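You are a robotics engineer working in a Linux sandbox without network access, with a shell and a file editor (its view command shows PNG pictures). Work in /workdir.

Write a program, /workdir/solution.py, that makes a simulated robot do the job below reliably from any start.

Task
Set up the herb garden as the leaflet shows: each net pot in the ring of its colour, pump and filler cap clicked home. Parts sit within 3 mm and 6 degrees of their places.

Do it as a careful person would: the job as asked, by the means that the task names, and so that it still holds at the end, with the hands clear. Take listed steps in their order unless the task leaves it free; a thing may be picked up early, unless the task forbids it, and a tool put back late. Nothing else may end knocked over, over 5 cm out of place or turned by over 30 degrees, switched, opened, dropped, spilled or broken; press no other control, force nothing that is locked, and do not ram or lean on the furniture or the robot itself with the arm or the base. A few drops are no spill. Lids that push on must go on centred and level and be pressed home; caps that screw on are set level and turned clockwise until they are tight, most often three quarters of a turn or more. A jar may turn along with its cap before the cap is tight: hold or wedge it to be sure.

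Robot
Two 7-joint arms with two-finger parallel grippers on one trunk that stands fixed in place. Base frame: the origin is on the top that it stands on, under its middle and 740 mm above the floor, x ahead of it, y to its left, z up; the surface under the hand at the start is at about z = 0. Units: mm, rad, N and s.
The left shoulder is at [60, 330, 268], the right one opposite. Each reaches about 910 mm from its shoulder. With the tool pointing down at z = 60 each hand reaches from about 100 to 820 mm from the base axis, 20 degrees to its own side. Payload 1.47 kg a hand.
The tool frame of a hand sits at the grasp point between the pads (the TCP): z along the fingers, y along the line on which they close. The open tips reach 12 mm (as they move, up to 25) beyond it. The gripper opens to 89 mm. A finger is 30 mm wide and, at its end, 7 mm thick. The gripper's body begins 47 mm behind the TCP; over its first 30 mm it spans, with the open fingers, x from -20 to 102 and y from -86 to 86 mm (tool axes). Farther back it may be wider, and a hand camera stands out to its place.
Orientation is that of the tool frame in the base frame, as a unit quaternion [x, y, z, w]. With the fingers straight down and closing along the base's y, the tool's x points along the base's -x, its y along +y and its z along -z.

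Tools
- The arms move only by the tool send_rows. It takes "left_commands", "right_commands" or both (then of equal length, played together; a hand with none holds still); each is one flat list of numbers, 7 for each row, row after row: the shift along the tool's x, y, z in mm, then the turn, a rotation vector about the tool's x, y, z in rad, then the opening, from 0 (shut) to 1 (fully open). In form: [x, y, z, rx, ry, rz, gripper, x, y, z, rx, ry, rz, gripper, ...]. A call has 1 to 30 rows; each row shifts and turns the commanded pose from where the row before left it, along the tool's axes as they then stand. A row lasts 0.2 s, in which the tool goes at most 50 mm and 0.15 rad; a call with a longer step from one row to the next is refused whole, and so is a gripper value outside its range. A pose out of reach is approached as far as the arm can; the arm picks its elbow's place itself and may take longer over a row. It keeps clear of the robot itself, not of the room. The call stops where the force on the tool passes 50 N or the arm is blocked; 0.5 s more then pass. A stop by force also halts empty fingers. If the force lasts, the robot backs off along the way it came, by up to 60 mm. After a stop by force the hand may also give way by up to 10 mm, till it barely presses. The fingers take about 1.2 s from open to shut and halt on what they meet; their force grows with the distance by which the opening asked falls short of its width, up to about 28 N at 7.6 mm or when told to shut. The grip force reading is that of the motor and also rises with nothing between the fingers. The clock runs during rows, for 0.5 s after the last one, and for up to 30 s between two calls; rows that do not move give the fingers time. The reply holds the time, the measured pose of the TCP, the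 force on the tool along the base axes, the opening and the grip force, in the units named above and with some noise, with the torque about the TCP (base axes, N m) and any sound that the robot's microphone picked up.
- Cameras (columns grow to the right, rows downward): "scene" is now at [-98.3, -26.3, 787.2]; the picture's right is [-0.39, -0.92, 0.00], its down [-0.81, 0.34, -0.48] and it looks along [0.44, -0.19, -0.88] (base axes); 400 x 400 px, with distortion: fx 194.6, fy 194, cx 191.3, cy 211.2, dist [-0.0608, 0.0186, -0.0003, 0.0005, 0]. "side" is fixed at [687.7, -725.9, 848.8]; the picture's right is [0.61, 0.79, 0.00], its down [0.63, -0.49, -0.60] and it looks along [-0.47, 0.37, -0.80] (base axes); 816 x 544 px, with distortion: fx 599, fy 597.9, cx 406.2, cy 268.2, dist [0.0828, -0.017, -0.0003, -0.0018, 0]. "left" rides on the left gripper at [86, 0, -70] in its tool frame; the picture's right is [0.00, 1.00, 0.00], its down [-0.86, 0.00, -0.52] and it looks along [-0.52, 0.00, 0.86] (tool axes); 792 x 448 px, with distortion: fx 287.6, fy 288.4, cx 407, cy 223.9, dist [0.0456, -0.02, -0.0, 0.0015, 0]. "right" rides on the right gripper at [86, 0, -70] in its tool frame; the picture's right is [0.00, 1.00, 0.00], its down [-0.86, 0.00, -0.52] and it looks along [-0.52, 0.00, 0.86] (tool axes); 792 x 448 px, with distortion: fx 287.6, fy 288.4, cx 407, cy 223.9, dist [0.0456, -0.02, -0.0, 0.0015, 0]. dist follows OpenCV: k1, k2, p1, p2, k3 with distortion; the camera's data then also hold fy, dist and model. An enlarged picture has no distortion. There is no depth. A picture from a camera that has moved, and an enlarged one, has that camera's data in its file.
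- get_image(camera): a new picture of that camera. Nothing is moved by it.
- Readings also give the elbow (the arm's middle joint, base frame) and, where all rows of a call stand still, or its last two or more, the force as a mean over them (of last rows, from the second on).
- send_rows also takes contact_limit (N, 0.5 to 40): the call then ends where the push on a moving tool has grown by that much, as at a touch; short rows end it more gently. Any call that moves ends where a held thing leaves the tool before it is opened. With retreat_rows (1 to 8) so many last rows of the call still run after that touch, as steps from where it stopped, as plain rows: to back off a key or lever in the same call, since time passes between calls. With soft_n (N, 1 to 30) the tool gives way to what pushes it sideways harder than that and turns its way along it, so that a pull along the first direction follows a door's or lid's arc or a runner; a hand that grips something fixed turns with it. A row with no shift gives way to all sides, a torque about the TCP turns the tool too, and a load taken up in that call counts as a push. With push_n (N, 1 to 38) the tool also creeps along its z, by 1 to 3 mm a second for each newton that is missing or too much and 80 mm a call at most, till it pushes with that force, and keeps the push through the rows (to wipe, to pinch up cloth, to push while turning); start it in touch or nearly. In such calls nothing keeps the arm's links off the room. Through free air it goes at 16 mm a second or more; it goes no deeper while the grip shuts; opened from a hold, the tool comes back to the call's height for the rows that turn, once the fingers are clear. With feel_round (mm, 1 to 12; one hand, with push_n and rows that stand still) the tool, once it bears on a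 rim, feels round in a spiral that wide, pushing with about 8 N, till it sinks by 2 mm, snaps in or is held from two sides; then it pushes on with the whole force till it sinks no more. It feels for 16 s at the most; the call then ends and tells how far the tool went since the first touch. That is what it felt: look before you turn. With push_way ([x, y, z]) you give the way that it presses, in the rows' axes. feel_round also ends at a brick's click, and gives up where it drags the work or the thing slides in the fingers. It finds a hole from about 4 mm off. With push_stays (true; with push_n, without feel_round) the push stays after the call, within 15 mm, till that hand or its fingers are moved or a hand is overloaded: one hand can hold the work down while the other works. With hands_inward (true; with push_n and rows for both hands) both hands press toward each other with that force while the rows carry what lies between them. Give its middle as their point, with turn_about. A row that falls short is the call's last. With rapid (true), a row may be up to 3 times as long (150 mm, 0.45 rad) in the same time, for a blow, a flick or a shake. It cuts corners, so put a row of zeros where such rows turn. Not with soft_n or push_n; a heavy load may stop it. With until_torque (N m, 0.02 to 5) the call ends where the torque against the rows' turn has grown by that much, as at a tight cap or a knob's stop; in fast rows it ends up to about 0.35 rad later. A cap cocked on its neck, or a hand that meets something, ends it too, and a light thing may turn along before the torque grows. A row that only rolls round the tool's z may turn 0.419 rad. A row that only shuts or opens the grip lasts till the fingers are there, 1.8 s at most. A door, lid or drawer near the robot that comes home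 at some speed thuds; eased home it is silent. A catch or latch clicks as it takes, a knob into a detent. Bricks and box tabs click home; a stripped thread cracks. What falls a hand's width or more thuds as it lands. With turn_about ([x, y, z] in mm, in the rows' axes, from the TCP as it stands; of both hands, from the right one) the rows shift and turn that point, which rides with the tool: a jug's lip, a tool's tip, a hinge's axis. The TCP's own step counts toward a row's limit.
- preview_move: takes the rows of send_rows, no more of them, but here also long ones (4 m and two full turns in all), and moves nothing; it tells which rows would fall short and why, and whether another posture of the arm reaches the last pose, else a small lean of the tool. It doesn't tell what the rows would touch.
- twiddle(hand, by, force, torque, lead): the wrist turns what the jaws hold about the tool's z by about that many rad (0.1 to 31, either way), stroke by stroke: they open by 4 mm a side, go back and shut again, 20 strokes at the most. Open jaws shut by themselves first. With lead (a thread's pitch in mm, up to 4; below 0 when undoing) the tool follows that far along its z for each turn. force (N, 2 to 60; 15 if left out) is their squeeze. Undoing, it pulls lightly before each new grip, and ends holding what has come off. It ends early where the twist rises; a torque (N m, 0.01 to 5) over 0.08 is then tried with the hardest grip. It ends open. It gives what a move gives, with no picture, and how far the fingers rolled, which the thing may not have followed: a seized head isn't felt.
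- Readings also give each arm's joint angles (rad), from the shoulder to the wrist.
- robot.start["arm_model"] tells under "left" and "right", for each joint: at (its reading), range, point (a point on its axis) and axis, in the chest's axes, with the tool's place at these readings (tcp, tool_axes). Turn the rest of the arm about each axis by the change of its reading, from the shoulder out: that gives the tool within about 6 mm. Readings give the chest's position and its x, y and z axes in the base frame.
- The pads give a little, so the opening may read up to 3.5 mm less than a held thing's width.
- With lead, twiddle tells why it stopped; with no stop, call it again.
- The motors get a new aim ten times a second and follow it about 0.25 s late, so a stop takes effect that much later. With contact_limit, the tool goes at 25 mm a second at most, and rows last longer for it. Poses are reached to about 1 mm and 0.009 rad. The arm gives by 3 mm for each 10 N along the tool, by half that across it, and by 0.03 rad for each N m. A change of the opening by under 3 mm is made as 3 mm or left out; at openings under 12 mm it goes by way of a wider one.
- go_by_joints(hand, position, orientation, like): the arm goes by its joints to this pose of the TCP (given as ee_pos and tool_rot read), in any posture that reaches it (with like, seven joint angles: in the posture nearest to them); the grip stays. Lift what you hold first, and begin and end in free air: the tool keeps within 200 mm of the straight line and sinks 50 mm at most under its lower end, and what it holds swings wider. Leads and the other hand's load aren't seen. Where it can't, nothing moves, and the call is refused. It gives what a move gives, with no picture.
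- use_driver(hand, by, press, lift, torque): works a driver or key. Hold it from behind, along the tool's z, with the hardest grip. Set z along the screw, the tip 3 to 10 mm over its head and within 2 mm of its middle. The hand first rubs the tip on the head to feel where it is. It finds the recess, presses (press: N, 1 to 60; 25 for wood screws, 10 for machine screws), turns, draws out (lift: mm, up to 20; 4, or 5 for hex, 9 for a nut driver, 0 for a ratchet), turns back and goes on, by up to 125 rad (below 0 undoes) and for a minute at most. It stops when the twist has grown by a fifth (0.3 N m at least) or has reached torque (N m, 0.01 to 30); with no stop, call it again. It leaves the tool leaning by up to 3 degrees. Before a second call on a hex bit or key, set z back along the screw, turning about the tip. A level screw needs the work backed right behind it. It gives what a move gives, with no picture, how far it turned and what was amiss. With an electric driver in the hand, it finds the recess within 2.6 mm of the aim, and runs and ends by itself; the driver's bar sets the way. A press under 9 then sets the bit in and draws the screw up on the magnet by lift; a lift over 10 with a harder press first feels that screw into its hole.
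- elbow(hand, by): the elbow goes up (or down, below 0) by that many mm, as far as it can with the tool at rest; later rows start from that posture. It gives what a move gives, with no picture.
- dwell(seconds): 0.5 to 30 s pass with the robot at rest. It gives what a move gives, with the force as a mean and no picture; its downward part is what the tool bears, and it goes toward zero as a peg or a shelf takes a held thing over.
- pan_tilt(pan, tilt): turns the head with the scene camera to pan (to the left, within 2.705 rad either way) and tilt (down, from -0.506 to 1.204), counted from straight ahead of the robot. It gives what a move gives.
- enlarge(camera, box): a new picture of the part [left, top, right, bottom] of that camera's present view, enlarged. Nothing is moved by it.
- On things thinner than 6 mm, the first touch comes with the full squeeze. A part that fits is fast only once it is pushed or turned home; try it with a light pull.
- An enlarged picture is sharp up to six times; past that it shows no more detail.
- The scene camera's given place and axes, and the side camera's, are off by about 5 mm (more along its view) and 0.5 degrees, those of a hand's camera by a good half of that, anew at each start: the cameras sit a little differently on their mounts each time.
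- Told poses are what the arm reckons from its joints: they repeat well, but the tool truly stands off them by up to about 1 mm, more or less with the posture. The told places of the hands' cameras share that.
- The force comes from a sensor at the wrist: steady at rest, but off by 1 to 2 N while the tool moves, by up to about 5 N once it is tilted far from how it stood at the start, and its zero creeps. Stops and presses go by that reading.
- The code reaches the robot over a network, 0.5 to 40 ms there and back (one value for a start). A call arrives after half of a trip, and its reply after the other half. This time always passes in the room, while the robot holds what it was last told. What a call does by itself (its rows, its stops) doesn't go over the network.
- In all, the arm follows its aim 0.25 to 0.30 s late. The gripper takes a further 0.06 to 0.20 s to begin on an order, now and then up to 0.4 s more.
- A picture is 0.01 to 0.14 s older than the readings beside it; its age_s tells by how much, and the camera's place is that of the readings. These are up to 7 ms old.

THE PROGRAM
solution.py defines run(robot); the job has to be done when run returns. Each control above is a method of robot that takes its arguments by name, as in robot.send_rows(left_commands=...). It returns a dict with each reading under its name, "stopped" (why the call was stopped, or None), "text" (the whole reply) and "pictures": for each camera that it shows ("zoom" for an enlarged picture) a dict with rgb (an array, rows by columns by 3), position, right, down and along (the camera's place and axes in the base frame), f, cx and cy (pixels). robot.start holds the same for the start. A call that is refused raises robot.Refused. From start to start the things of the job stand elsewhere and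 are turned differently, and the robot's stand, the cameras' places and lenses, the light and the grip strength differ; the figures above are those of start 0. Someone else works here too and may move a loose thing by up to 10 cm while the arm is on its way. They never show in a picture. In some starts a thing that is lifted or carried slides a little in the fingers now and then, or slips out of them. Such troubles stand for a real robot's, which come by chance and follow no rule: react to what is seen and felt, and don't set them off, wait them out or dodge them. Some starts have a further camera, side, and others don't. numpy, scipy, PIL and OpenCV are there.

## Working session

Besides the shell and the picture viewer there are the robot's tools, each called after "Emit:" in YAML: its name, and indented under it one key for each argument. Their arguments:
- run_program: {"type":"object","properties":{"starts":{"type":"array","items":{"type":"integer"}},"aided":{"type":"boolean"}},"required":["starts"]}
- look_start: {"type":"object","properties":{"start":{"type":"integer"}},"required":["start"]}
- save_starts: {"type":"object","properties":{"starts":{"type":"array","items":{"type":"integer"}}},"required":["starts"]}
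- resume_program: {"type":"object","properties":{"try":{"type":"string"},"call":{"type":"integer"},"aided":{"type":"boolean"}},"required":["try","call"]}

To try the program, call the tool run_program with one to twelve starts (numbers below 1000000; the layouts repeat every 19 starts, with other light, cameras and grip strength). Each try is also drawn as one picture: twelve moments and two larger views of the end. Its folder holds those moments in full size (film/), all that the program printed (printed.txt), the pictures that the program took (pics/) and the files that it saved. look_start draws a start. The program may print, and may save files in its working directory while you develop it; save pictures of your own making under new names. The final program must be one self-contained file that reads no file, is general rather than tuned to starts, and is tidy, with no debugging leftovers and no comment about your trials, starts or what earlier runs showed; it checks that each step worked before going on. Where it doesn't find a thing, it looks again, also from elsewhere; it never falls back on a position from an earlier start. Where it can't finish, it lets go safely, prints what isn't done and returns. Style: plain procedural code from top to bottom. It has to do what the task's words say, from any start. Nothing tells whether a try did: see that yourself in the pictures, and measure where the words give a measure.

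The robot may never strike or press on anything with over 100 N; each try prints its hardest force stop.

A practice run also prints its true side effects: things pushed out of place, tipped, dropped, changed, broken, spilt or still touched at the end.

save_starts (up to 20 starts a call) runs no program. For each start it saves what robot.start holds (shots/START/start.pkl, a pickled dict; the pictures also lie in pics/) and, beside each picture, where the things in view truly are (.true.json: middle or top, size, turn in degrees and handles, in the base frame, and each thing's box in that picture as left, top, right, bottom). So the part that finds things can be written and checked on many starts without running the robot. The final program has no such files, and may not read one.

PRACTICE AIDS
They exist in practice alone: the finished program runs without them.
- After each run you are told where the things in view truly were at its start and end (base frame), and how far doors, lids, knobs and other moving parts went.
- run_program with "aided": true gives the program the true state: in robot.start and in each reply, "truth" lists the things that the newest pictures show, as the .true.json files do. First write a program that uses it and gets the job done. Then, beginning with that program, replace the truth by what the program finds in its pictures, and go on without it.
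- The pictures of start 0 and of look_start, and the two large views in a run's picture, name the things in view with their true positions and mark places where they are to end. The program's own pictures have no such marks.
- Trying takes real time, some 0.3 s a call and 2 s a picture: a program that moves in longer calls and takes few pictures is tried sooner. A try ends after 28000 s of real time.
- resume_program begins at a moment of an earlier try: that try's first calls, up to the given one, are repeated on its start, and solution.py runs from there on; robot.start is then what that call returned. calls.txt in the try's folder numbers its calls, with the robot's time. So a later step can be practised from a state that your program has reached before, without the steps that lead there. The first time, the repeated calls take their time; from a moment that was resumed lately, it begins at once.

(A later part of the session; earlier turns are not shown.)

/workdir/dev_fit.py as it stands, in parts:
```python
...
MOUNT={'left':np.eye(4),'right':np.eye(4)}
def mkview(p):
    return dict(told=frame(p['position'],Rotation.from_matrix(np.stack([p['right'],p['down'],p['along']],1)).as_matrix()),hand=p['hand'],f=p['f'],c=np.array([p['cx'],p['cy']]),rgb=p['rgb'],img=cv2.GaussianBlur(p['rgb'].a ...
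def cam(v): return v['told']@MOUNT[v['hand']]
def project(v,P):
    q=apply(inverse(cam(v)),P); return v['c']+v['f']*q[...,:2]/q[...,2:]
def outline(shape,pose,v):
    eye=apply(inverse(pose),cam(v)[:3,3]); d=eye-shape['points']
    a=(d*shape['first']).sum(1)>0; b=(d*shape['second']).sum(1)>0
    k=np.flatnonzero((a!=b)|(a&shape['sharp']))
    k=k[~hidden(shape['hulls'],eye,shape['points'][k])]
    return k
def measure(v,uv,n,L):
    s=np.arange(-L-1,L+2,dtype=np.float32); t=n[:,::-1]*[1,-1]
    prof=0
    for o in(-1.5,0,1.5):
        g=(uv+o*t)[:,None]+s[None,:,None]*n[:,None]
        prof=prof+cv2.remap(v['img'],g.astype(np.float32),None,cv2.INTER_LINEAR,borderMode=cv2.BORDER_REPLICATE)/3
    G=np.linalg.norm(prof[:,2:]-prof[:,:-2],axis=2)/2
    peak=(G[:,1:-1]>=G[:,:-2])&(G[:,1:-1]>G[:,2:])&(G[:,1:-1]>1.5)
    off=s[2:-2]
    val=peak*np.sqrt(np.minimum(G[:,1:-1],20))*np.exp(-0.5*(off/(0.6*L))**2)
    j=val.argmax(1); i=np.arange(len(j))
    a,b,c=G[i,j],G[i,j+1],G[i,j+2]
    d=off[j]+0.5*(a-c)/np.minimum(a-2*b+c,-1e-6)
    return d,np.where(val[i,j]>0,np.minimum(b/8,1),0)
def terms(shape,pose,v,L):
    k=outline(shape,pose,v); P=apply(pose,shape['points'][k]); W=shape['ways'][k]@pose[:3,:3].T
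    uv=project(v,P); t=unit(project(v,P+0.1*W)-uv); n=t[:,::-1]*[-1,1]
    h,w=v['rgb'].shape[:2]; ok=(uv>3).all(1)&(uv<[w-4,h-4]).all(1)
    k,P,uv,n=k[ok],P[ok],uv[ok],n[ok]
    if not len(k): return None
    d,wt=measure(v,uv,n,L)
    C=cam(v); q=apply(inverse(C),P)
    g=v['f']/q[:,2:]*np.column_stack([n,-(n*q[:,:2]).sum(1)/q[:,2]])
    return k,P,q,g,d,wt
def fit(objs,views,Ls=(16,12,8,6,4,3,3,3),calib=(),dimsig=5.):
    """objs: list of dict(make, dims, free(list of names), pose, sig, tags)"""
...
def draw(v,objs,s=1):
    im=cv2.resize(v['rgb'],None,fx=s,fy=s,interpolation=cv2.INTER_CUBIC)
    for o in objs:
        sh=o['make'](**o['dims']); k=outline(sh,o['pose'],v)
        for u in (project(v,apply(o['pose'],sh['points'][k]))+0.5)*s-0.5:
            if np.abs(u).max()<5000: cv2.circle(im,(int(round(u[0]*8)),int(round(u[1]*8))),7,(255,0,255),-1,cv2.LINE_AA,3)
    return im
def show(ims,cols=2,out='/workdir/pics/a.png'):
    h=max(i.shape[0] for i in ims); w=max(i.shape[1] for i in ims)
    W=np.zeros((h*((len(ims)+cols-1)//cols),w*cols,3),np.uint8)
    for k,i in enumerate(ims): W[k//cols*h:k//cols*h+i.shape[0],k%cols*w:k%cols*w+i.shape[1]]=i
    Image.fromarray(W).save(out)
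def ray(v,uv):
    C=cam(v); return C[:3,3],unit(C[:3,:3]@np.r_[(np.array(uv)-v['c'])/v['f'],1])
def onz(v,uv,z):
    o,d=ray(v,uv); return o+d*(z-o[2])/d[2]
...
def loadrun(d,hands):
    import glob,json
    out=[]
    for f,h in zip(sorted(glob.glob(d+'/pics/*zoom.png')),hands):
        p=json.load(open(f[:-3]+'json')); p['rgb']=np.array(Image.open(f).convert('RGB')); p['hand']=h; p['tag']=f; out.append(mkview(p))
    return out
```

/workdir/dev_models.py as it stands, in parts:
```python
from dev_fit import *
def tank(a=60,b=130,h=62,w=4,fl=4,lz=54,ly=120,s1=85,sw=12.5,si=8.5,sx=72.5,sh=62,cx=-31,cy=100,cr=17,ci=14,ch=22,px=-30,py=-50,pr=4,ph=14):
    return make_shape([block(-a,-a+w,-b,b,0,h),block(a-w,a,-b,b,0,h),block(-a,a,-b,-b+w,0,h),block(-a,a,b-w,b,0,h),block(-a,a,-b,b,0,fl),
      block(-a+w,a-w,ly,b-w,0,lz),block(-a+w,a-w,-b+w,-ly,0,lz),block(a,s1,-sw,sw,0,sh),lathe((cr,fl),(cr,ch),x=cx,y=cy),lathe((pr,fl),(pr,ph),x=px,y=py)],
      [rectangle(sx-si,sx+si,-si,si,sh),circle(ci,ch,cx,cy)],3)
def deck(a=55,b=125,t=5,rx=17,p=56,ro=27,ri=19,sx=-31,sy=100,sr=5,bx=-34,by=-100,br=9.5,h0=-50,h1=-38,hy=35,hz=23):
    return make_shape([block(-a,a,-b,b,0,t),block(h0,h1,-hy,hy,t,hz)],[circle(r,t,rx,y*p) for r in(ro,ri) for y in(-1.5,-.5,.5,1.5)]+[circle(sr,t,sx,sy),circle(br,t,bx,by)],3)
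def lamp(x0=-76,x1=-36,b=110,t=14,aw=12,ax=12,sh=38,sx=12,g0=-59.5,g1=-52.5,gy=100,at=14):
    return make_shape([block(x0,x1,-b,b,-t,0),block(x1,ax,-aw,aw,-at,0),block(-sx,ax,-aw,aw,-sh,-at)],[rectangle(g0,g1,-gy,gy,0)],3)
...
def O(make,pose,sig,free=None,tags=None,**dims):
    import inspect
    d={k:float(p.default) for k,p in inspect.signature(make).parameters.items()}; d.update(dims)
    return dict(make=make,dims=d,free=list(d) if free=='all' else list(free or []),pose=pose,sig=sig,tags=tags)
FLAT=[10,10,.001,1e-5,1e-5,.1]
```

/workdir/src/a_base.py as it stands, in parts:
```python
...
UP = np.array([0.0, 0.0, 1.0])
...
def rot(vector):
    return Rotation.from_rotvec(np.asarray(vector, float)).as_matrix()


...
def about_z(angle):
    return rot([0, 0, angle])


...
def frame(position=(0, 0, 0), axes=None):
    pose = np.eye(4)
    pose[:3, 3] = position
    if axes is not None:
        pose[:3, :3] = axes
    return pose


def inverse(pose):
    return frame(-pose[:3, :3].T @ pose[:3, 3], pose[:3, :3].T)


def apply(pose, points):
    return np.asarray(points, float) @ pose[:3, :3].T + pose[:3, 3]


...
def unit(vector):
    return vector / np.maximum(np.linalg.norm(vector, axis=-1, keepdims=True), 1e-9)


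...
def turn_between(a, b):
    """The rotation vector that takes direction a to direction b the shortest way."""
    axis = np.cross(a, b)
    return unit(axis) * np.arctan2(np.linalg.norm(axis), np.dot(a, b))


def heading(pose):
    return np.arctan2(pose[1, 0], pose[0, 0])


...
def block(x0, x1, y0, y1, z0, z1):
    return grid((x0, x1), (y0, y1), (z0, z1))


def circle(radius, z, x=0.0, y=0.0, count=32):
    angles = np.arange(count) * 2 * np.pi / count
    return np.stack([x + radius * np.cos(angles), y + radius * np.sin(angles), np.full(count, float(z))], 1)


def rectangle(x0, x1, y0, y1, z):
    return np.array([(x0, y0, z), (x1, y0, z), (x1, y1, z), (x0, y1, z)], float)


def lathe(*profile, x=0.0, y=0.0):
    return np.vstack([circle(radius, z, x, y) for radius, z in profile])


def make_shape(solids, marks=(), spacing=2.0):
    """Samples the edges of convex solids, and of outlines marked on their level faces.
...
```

View /workdir/pics/a.png

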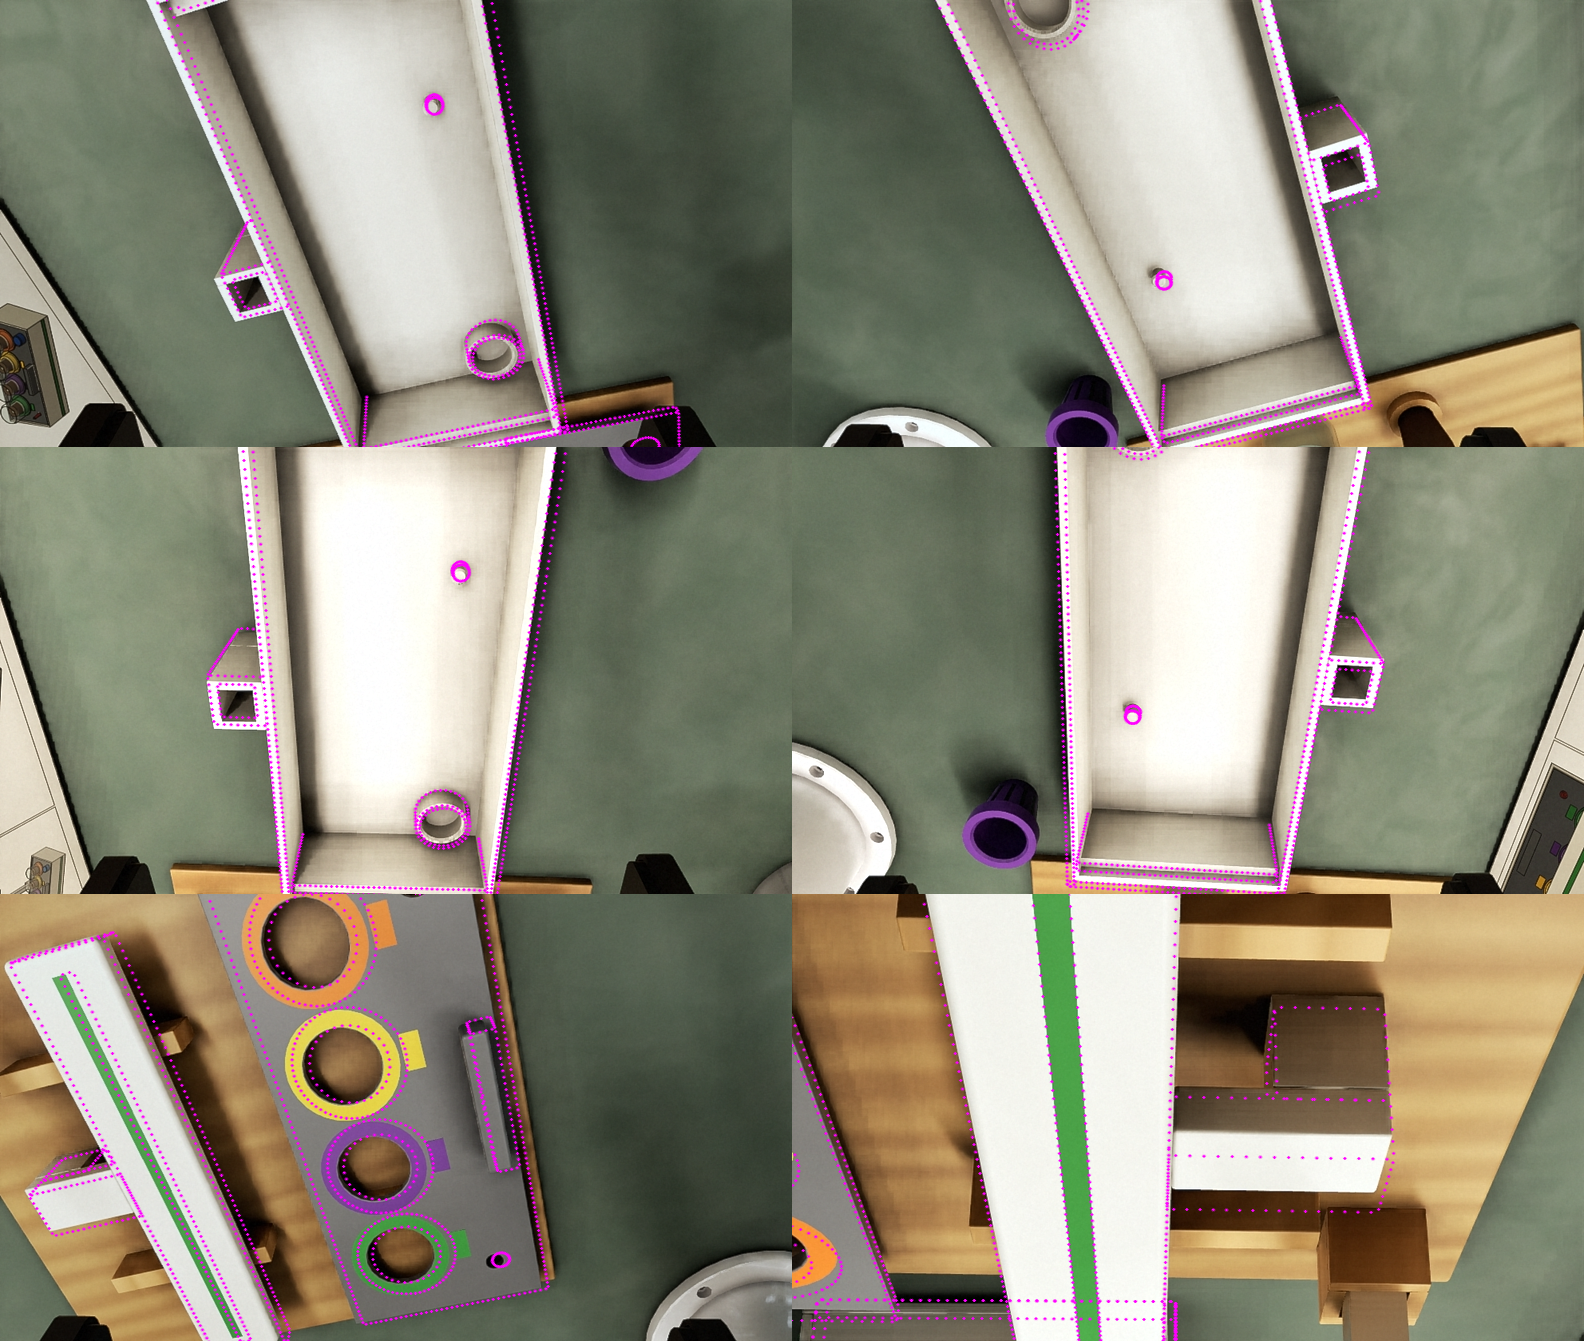

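```bash
cd /workdir; cat >> dev_fit.py <<'E'
RNG=np.random.default_rng(0)
def table(v,uv,n,L):
    s=np.arange(-L-1,L+2,dtype=np.float32); t=n[:,::-1]*[1,-1]
    prof=0
    for o in(-1.5,0,1.5):
        g=(uv+o*t)[:,None]+s[None,:,None]*n[:,None]
        prof=prof+cv2.remap(v['img'],g.astype(np.float32),None,cv2.INTER_LINEAR,borderMode=cv2.BORDER_REPLICATE)/3
    G=np.linalg.norm(prof[:,2:]-prof[:,:-2],axis=2)/2
    return G/(G+5)
def coarse(shape,pose,views,sig,L=40):
    Js=[];Gs=[]
    for v in views:
        k=outline(shape,pose,v); P=apply(pose,shape['points'][k]); W=shape['ways'][k]@pose[:3,:3].T
        uv=project(v,P); t=unit(project(v,P+0.1*W)-uv); n=t[:,::-1]*[-1,1]
        h,w=v['rgb'].shape[:2]; ok=(uv>3).all(1)&(uv<[w-4,h-4]).all(1)
        P,uv,n=P[ok],uv[ok],n[ok]
        if not len(P): continue
        C=cam(v); q=apply(inverse(C),P)
        g=v['f']/q[:,2:]*np.column_stack([n,-(n*q[:,:2]).sum(1)/q[:,2]])@C[:3,:3].T
        Js.append(np.hstack([g,np.cross(P-pose[:3,3],g)])); Gs.append(table(v,uv,n,L))
    J=np.vstack(Js);G=np.vstack(Gs).astype(np.float32); best=np.zeros((1,6)); sig=np.array(sig,float)
    for blur,sc in ((2.5,1),(1.5,0.3),(0.8,0.1),(0.5,0.04)):
        T=cv2.GaussianBlur(G,(15,1),blur)
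        X=best[RNG.integers(len(best),size=2000)]+RNG.normal(size=(2000,6))*sig*sc
        s=T[np.arange(len(J)),np.clip(np.rint(X@J.T).astype(int)+L,0,2*L)].mean(1)
        best=X[np.argsort(-s)[:15]]
    x=best[0]
    return frame(pose[:3,3]+x[:3],rot(x[3:])@pose[:3,:3])
def handeye(items):
    from scipy.optimize import least_squares
    for h in ('left','right'):
        it=[(i,v,pose,pts) for i,v,pose,pts in items if v['hand']==h]
        if not it: continue
        obs=[project(v,apply(pose,pts)) for i,v,pose,pts in it]
        ids=sorted({i for i,*_ in it}); base={i:pose for i,v,pose,pts in it}
        def res(x):
            MOUNT[h]=frame(x[:3],rot(x[3:6]))
            out=[x[:3]/3,x[3:6]/.006]
            for (i,v,pose,pts),o in zip(it,obs):
                y=x[6+3*ids.index(i):][:3]
                out.append((project(v,apply(frame(base[i][:3,3]+[y[0],y[1],0],about_z(y[2])@base[i][:3,:3]),pts))-o).ravel())
            return np.concatenate(out)
        r=least_squares(res,np.zeros(6+3*len(ids)),loss='soft_l1',x_scale='jac'); res(r.x)
        print(h,r.x.round(4),np.abs(r.fun[6:]).reshape(len(it),-1).mean(1).round(2))
E
cat > t3.py <<'E'
from dev_models import *
V=[mkview(p) for p in pickle.load(open('runs/005_start0/data.pkl','rb'))]
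T=O(tank,frame([305,-184,0],about_z(-0.01)),FLAT,tags=['tank'])
D=O(deck,frame([234,115,20],about_z(-0.02)),FLAT,tags=['deck'])
L=O(lamp,frame([404,111,47],about_z(-0.02)),FLAT,tags=['lamp'])
items=[]
for i,o in enumerate((T,D)):
    sh=o['make'](**o['dims'])
    for v in V:
        if v['tag'] in o['tags']:
            p=coarse(sh,o['pose'],[v],[4,4,2,0,0,.015]); p=coarse(sh,p,[v],[1,1,2,0.005,0.005,.005])
            print(v['tag'],p[:3,3].round(1),np.degrees(heading(p)).round(2))
            items.append((i,v,p,rectangle(-55,55,-80,80,62 if i==0 else 5)))
handeye(items)
for o in (T,D): o['pose']=coarse(o['make'](**o['dims']),o['pose'],[v for v in V if v['tag'] in o['tags']],[3,3,0,0,0,.015])
T['free']=list(T['dims']);D['free']=list(D['dims']);D['free'].remove('t')
fit([T,D],V,(8,6,4,4,3,3,3,3),('left','right'))
L['pose']=coarse(lamp(),L['pose'],[v for v in V if v['tag']=='lamp'],[3,3,0,0,0,.015])
L['free']=list(L['dims']); L['free'].remove('ax')
fit([L],V,(8,6,4,3,3))
pickle.dump((MOUNT,T['pose'],T['dims'],D['dims'],L['dims']),open('cal0.pkl','wb'))
show([draw(V[i],[T,D,L]) for i in (0,2,15,16,7,13)])
E
python3 t3.py
```

```text
tank [ 305.  -182.7    1.2] -0.51
tank [ 308.7 -183.7    2. ] -0.57
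tank [ 306.4 -177.1    1.7] -0.57
tank [ 311.  -179.9    1.7] -0.34
tank [ 311.  -180.5    1.9] -0.45
tank [ 305.7 -180.    -4.5] 0.37
tank [ 306.3 -181.9    3.2] 0.3
tank [ 306.  -183.5   -3.4] 0.42
tank [ 309.  -182.1   -5. ] 0.47
tank [ 308.9 -182.2   -5.4] 0.32
deck [237.3 115.4  19.1] -1.53
deck [235.9 111.7  19.6] -1.59
deck [232.2 112.1  18.5] -1.47
deck [233.  118.1  20.1] -1.66
left [ 2.6139e+00  1.2012e+00  4.1040e-01 -3.9000e-03 -1.4000e-03  2.0000e-03
 -3.5936e+00 -1.1400e-01 -3.0000e-03  1.2014e+00 -3.4694e+00 -7.0000e-04] [0.44 0.48 0.52 0.48 0.31 0.41 0.57 0.57 0.38]
right [ 1.6234e+00 -1.7040e+00  6.6380e-01  1.1000e-03 -2.2000e-03 -2.0000e-04
 -1.7349e+00  1.0492e+00  8.0000e-04] [0.9  3.17 1.53 0.48 0.48]
res [(0.31, 0.85), (0.3, 0.84), (0.42, 0.77), (0.3, 0.83), (0.23, 0.86), (0.56, 0.36), (0.67, 0.2), (0.53, 0.36), (0.55, 0.38), (0.55, 0.36), (0.23, 0.94), (0.33, 0.96), (0.29, 0.91), (0.24, 0.96)]
tank [ 307.51 -180.48    0.  ] yaw -0.44 lean 0.0 {'a': 59.82, 'b': 129.72, 'h': 64.49, 'w': 3.83, 'fl': 4.4, 'lz': 56.18, 'ly': 119.9, 's1': 84.93, 'sw': 12.47, 'si': 8.19, 'sx': 72.54, 'sh': 64.2, 'cx': -31.22, 'cy': 100.89, 'cr': 16.59, 'ci': 14.36, 'ch': 22.7, 'px': -30.75, 'py': -50.1, 'pr': 3.87, 'ph': 13.34}
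deck [233.82 114.72  20.  ] yaw -1.67 lean 0.0 {'a': 54.7, 'b': 124.63, 't': 5.0, 'rx': 18.08, 'p': 56.03, 'ro': 27.02, 'ri': 18.79, 'sx': -31.92, 'sy': 99.93, 'sr': 4.81, 'bx': -32.9, 'by': -100.03, 'br': 9.08, 'h0': -49.38, 'h1': -38.43, 'hy': 34.31, 'hz': 21.94}
left [2.17 1.58 0.25] [-0.172  0.017 -0.003]
right [ 3.03 -2.13 -1.86] [-0.113 -0.421  0.191]
res [(0.32, 0.86), (0.47, 0.65), (0.38, 0.66), (0.31, 0.86), (0.43, 0.58)]
lamp [404.45 109.68  47.  ] yaw -1.63 lean 0.0 {'x0': -76.4, 'x1': -35.66, 'b': 108.73, 't': 12.89, 'aw': 12.18, 'ax': 12.0, 'sh': 38.41, 'sx': 12.44, 'g0': -58.77, 'g1': -52.76, 'gy': 99.86, 'at': 14.87}
```

View /workdir/pics/a.png

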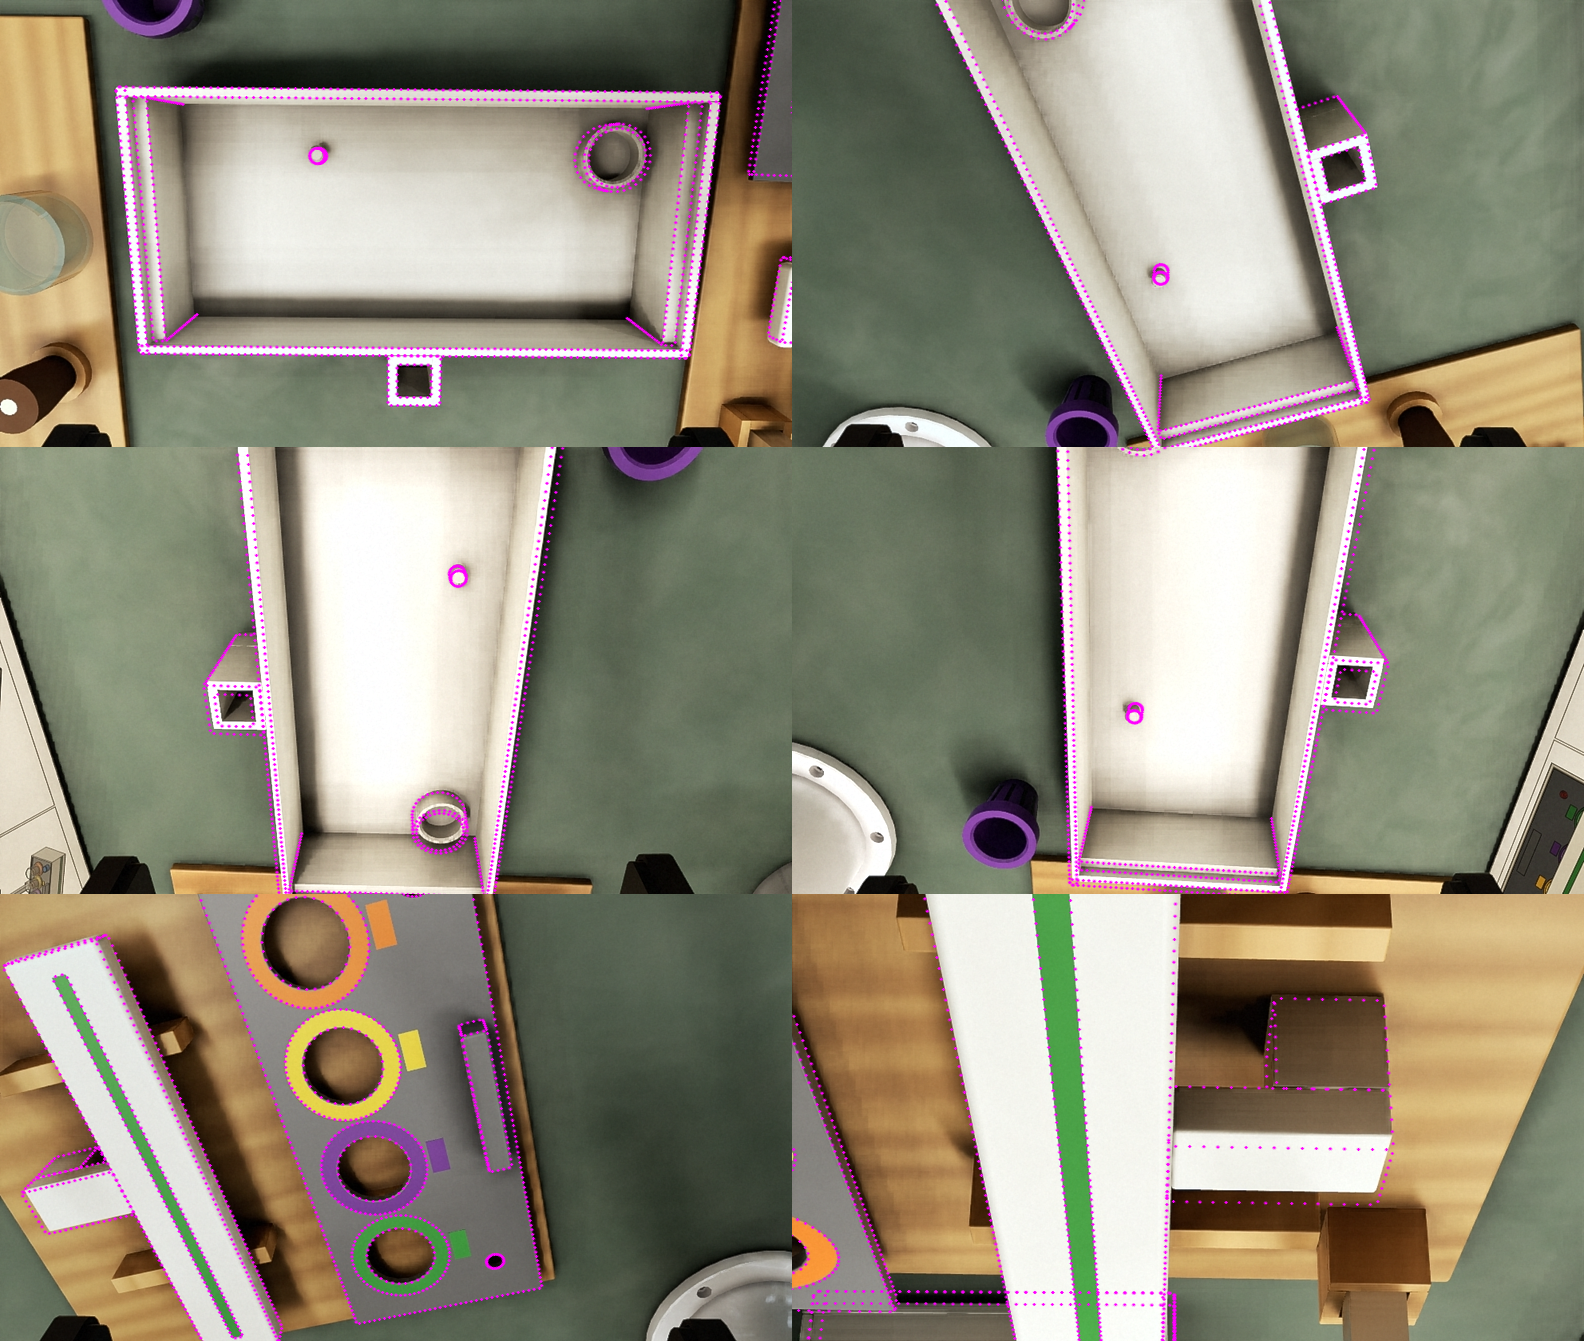

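```bash
cd /workdir; cat > t4.py <<'E'
from dev_models import *
V=[mkview(p) for p in pickle.load(open('runs/005_start0/data.pkl','rb'))]
M,*_=pickle.load(open('cal0.pkl','rb')); MOUNT.update(M)
def tool(v): return frame(v['r']['right_ee_pos'],Rotation.from_quat(v['r']['right_tool_rot']).as_matrix())
def onplane(v,uv,ax,val):
    o,d=ray(v,uv); T=inverse(tool(v)); o=apply(T,o); d=T[:3,:3]@d
    return (o+d*(val-o[ax])/d[ax]).round(1)
G=[v for v in V if v['tag']=='grip']; F=[v for v in V if v['tag']=='fing']
print(apply(inverse(tool(G[0])),cam(G[0])[:3,3]),apply(inverse(tool(G[1])),cam(G[1])[:3,3]))
s=np.sign(apply(inverse(tool(G[0])),cam(G[0])[:3,3])[1])
for n,uv,y in [('tipL',(371,109),50),('tipR',(423,109),50),('body',(363,222),50),('body',(441,215),50),('body2',(343,372),20),('body2',(450,372),20),('box',(312,264),15),('box',(312,321),15),('cam',(540,242),13),('cam',(561,271),13),('cam',(531,293),13),('cam',(510,263),13),('fl',(341,410),0),('fl',(451,410),0),('knob',(395,403),55)]: print(n,onplane(G[0],uv,1,s*y))
for n,uv,x in [('body',(1108-792,230),15),('body',(1265-792,230),15),('body',(1118-792,370),15),('link',(1056-792,245),8),('cam',(1163-792,250),90),('cam',(1209-792,250),90),('knob',(1107-792,385),0)]: print(n,onplane(G[1],uv,0,x))
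for n,uv,x in [('tip out',(206,538),15),('tip in',(236,540),-15),('step',(184,573),10),('base',(184,690),10),('knuckle',(175,700),10),('link',(122,762),8),('link',(91,827),8),('R',(581,543),15),('R',(600,577),10),('body',(330,755),15)]: print(n,onplane(F[0],(uv[0],uv[1]-447),0,x))
for n,uv,x in [('tip',(371,941),15),('tip',(415,941),15),('step',(347,977),10),('step',(440,977),10),('base',(347,1090),10),('kn',(338,1105),10),('link',(211,1168),8),('link',(572,1175),8)]: print(n,onplane(F[4],(uv[0],uv[1]-894),0,x))
for v in F:
    g=v['rgb'].max(2)<45; col=g[30:140,150:650]
    rows=np.flatnonzero(cv2.erode(g.astype(np.uint8),np.ones((40,12)))[:, 150:650].any(1))
    print(v['r']['right_gripper_width'],onplane(v,(395,rows[0]-20),0,15))
show([cv2.resize(np.clip((v['rgb']/255.)**0.45*300,0,255).astype(np.uint8),None,fx=1,fy=1) for v in [F[0],F[2]]+[v for v in V if v['tag']=='own'][1:3]])
E
python3 t4.py
```

```text
[   2.8795823  -419.05987256  -49.71520679] [418.53606589   2.30839827 -49.78267704]
tipL [-14.3 -50.   11.1]
tipR [ 15.5 -50.   11.2]
body [-19.2 -50.  -53. ]
body [ 26.5 -50.  -48.8]
body2 [ -34.7  -20.  -150.8]
body2 [  35.4  -20.  -150.7]
box [-54.5 -15.  -80.4]
box [ -55.1  -15.  -117.9]
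cam [ 93.2 -13.  -65.9]
cam [107.6 -13.  -84.7]
cam [ 88.4 -13.  -99.2]
cam [ 74.1 -13.  -79.6]
fl [ -38.2    0.  -182.9]
fl [  38.1    0.  -182.8]
knob [  -0.3  -55.  -161. ]
body [ 15.  -50.2 -57.7]
body [ 15.   50.7 -56.8]
body [  15.   -44.4 -149.7]
link [  8.  -85.2 -67.9]
cam [ 90.  -11.7 -66.4]
cam [ 90.   12.5 -66.2]
knob [   0.   -53.8 -164. ]
tip out [ 15.  -51.1  11.1]
tip in [-15.  -46.2  15.2]
step [ 10.  -57.9   2.4]
base [ 10.  -58.3 -29.7]
knuckle [ 10.  -60.9 -32.5]
link [  8.  -76.5 -49.9]
link [  8.  -85.7 -68.4]
R [15.  51.8 10.7]
R [10.  58.   2.3]
body [ 15.  -17.  -47.5]
tip [15.  -5.8 23.1]
tip [15.   6.3 23.2]
step [ 10.  -12.5  14.3]
step [10.  13.3 14.5]
base [ 10.  -12.4 -16.4]
kn [ 10.  -14.9 -20.6]
link [  8.  -51.1 -38.3]
link [  8.   51.4 -39.4]
88.8 [15.   0.7 11.9]
66.8 [15.   0.8 18.8]
44.8 [15.   0.9 22.6]
22.0 [15.   0.9 24.2]
0.0 [15.   0.8 23.2]
```

View /workdir/pics/a.png

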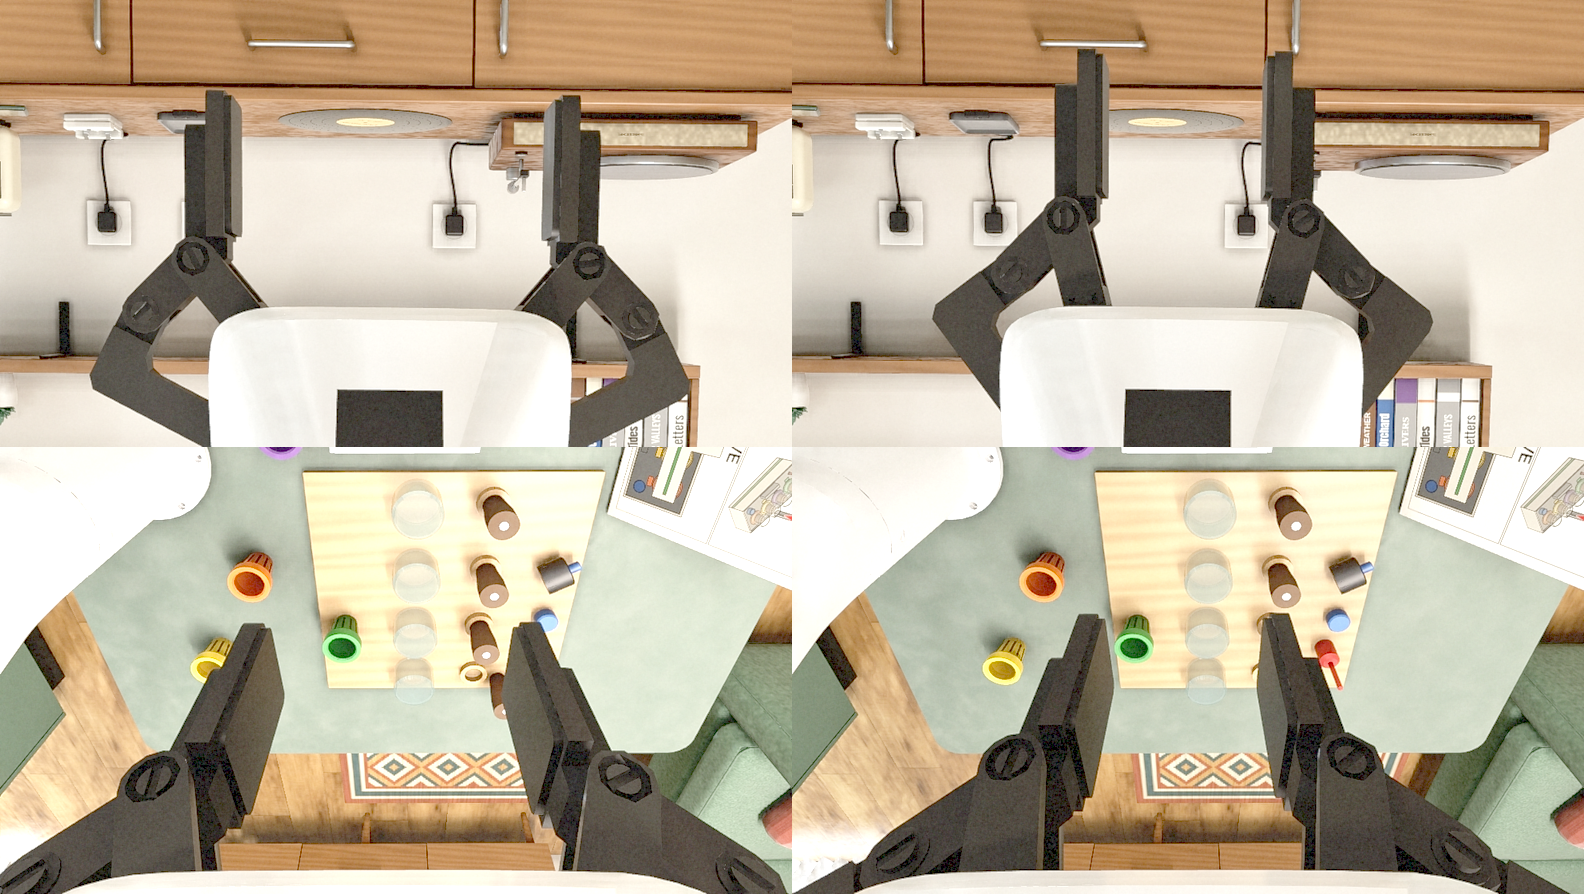

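```bash
cd /workdir; python3 - <<'E'
s=open('dev_fit.py').read()
s=s.replace("def measure(v,uv,n,L):","""def polarity(shape,k,pose,v,P,uv,n):
    if not shape.get('white'): return np.zeros(len(k))
    a,b=shape['first'][k],shape['second'][k]
    out=np.where(a[:,2:]>0.99,b,np.where(b[:,2:]>0.99,a,0))
    mark=out[:,2]>0.99
    out[mark]=np.cross(UP,shape['ways'][k][mark])*shape['white']
    return np.sign(((project(v,P+0.1*out@pose[:3,:3].T)-uv)*n).sum(1).round(6))
def grad(prof,pol):
    D=(prof[:,2:]-prof[:,:-2])/2
    return np.where(pol[:,None]==0,np.linalg.norm(D,axis=2),np.maximum(0,-pol[:,None]*D.sum(2)/1.73))
def measure(v,uv,n,L,pol):""")
s=s.replace("G=np.linalg.norm(prof[:,2:]-prof[:,:-2],axis=2)/2","G=grad(prof,pol)")
s=s.replace("measure(v,uv,n,L)\n","measure(v,uv,n,L,polarity(shape,k,pose,v,P,uv,n))\n")
s=s.replace("def table(v,uv,n,L):","def table(v,uv,n,L,pol):").replace("P,uv,n=P[ok],uv[ok],n[ok]\n        if not len(P)","k,P,uv,n=k[ok],P[ok],uv[ok],n[ok]\n        if not len(P)").replace("table(v,uv,n,L))","table(v,uv,n,L,polarity(shape,k,pose,v,P,uv,n)))")
open('dev_fit.py','w').write(s)
s=open('dev_models.py').read()
s=s.replace("h=62,w=4,fl=4,lz=54","h=64,w=4,fl=4,lz=56").replace("sh=62,cx=-31","sh=64,cx=-32")
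s=s.replace("    return make_shape([block(-a,-a+w","    return dict(white=1)|make_shape([block(-a,-a+w")
s=s.replace("rx=17,p=56,ro=27,ri=19,sx=-31,sy=100,sr=5,bx=-34,by=-100,br=9.5,h0=-50,h1=-38,hy=35,hz=23","rx=18,p=56,ro=27,ri=19,sx=-32,sy=100,sr=5,bx=-33,by=-100,br=9,h0=-50,h1=-38,hy=35,hz=23")
s+='''
def pot(r0=13,r1=17,zr=34,R=21,h=44,ri=16,ri2=14): return make_shape([lathe((r0,0),(r1,zr)),lathe((R,zr),(R,h))],[circle(ri,h)],1)
def plug(r0=10,z1=34,r1=14,R=14,h=54,rd=4): return make_shape([lathe((r0,0),(r1,z1),(R+.01,h))],[circle(rd,h)],1)
def dome(R=25,z1=33,r=22,h=36): return make_shape([lathe((R,0),(R,z1),(r,h))],[],1)
def floa(R=12,z1=25,r2=8,z2=30,rs=3,z3=67,rt=1,h=70): return make_shape([lathe((R,0),(R,z1),(r2,z2)),lathe((rs,z2),(rs,z3),(rt,h))],[],1)
def cap(rs=9,z0=4,R=13,z1=17,r=11.5,h=18.5): return make_shape([lathe((rs,0),(rs,z0)),lathe((R,z0),(R,z1),(r,h))],[],1)
def pump(R=17,z1=28,r=15,z2=30,rn=5,z3=41,rt=4,h=42): return make_shape([lathe((R,0),(R,z1),(r,z2)),lathe((rn,z2),(rn,z3),(rt,h))],[],1)
'''
open('dev_models.py','w').write(s)
E
python3 t3.py; cat > t5.py <<'E'
from dev_models import *
M,*_=pickle.load(open('cal0.pkl','rb')); MOUNT.update(M)
V=loadrun('runs/003_start0',['left']*5+['right']*4)[5:]+loadrun('runs/004_start0',['right']*7)
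UPR=[10,10,.001,1e-5,1e-5,1e-5]
pm=onz(V[10],(791-483,446-(1548-1341)),25); pn=onz(V[10],(791-402,446-(1398-1341)),25); ax=unit(pn-pm)
cp=onz(V[0],(791-(1177-792),446-(982-894)),26)
objs=[(O(pot,frame([240,-528,8]),UPR,'all'),[4,5]),(O(plug,frame([395,-528,8]),UPR,'all'),[0,1,2]),(O(dome,frame([320,-604,8]),UPR,'all'),[4,6]),
 (O(floa,frame([463,-563,8]),UPR,'all'),[0,1,2,7]),(O(cap,frame([cp[0],cp[1],8]),UPR,'all'),[0,7,8]),(O(pump,frame(pm-ax*15,rot(turn_between(UP,ax))),[5,5,2,.05,.05,.1],'all'),[0,3,7,9,10])]
for o,ix in objs:
    vs=[V[i] for i in ix]
    o['pose']=coarse(o['make'](**o['dims']),o['pose'],vs,[2,2,0,0,0,0],30)
    fit([o],vs,(12,10,8,6,4,4,3,3))
show([draw(V[i],[o for o,_ in objs])[::-1,::-1] for i in (5,6,7,8,9,1)])
E
python3 t5.py
```

```text
tank [ 304.5 -183.1   -0.5] -0.48
tank [ 308.7 -183.5   -0.6] -0.58
tank [ 3.066e+02 -1.762e+02  2.000e-01] -0.61
tank [ 310.5 -179.9   -0.6] -0.43
tank [ 310.8 -180.3   -0.7] -0.36
tank [ 305.7 -179.9   -6.8] 0.4
tank [ 308.4 -178.6   -6.4] 0.34
tank [ 305.9 -183.3   -5.2] 0.35
tank [ 309.1 -182.3   -7.1] 0.33
tank [ 308.9 -182.2   -6.9] 0.34
deck [237.1 115.5  18.7] -1.74
deck [235.8 112.5  17.6] -1.69
deck [231.8 112.3  18. ] -1.59
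deck [232.4 117.9  18.4] -1.63
left [ 2.3870e+00  1.3020e+00  9.0920e-01 -2.8000e-03 -4.0000e-04  7.0000e-04
 -3.5543e+00 -2.8990e-01 -2.7000e-03  1.4965e+00 -3.0427e+00 -1.7000e-03] [0.55 0.45 1.25 0.31 0.4  0.35 0.7  0.26 0.38]
right [ 1.9053e+00 -3.0003e+00 -7.9420e-01 -3.0000e-03 -2.1000e-03 -9.0000e-04
 -1.4524e+00  1.3687e+00  3.0000e-04] [0.79 0.42 1.28 0.53 0.1 ]
res [(0.3, 0.87), (0.34, 0.87), (0.41, 0.78), (0.3, 0.91), (0.22, 0.93), (0.51, 0.66), (0.41, 0.7), (0.34, 0.84), (0.39, 0.79), (0.41, 0.71), (0.23, 0.94), (0.33, 0.96), (0.29, 0.9), (0.22, 0.96)]
tank [ 307.49 -180.63    0.  ] yaw -0.13 lean 0.0 {'a': 59.82, 'b': 129.82, 'h': 64.52, 'w': 3.91, 'fl': 6.82, 'lz': 56.14, 'ly': 119.92, 's1': 84.88, 'sw': 12.47, 'si': 8.17, 'sx': 72.29, 'sh': 64.72, 'cx': -32.11, 'cy': 100.01, 'cr': 15.6, 'ci': 13.37, 'ch': 22.1, 'px': -31.53, 'py': -49.97, 'pr': 3.45, 'ph': 16.14}
deck [233.84 114.72  20.  ] yaw -1.36 lean 0.0 {'a': 54.69, 'b': 124.58, 't': 5.0, 'rx': 18.08, 'p': 56.03, 'ro': 27.02, 'ri': 18.79, 'sx': -31.93, 'sy': 99.92, 'sr': 4.81, 'bx': -32.91, 'by': -100.03, 'br': 9.08, 'h0': -49.39, 'h1': -38.43, 'hy': 34.32, 'hz': 21.96}
left [1.77 1.76 0.26] [-0.137  0.124 -0.29 ]
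right [ 1.84  0.91 -6.82] [ 0.028 -0.171  0.364]
res [(0.3, 0.86), (0.47, 0.65), (0.42, 0.64), (0.31, 0.87), (0.42, 0.63)]
lamp [404.3  110.57  47.  ] yaw -1.34 lean 0.0 {'x0': -76.2, 'x1': -35.43, 'b': 108.73, 't': 12.96, 'aw': 12.2, 'ax': 12.0, 'sh': 37.99, 'sx': 12.12, 'g0': -58.55, 'g1': -52.54, 'gy': 99.83, 'at': 14.47}
res [(0.5, 0.64), (0.36, 0.83)]
pot [ 241.16 -528.77    8.  ] yaw -0.0 lean 0.0 {'r0': 13.07, 'r1': 17.8, 'zr': 34.46, 'R': 21.02, 'h': 44.44, 'ri': 16.61, 'ri2': 14.0}
res [(0.46, 0.96), (0.3, 0.84), (0.25, 0.85)]
plug [ 396.18 -528.68    8.  ] yaw 0.0 lean 0.0 {'r0': 10.21, 'z1': 35.88, 'r1': 14.27, 'R': 14.27, 'h': 53.6, 'rd': 4.01}
res [(0.27, 0.94), (0.37, 0.73)]
dome [ 321.23 -604.69    8.  ] yaw -0.0 lean 0.0 {'R': 24.79, 'z1': 32.46, 'r': 21.95, 'h': 36.44}
res [(0.41, 0.93), (0.21, 0.88), (0.21, 0.85), (0.55, 0.44)]
floa [ 464.21 -563.72    8.  ] yaw -0.0 lean 0.0 {'R': 11.8, 'z1': 25.35, 'r2': 8.02, 'z2': 29.45, 'rs': 2.96, 'z3': 67.64, 'rt': 0.99, 'h': 69.83}
res [(0.48, 0.51), (0.73, 0.12), (0.45, 0.38)]
cap [ 470.55 -516.33    8.  ] yaw 0.0 lean 0.0 {'rs': 10.19, 'z0': 3.26, 'R': 12.71, 'z1': 16.56, 'r': 11.26, 'h': 17.96}
res [(0.39, 0.41), (0.44, 0.21), (0.52, 0.36), (0.46, 0.39), (0.4, 0.35)]
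pump [ 453.58 -457.99   24.32] yaw -59.87 lean 88.47 {'R': 17.07, 'z1': 27.98, 'r': 15.01, 'z2': 29.44, 'rn': 4.91, 'z3': 40.79, 'rt': 2.48, 'h': 41.73}
```

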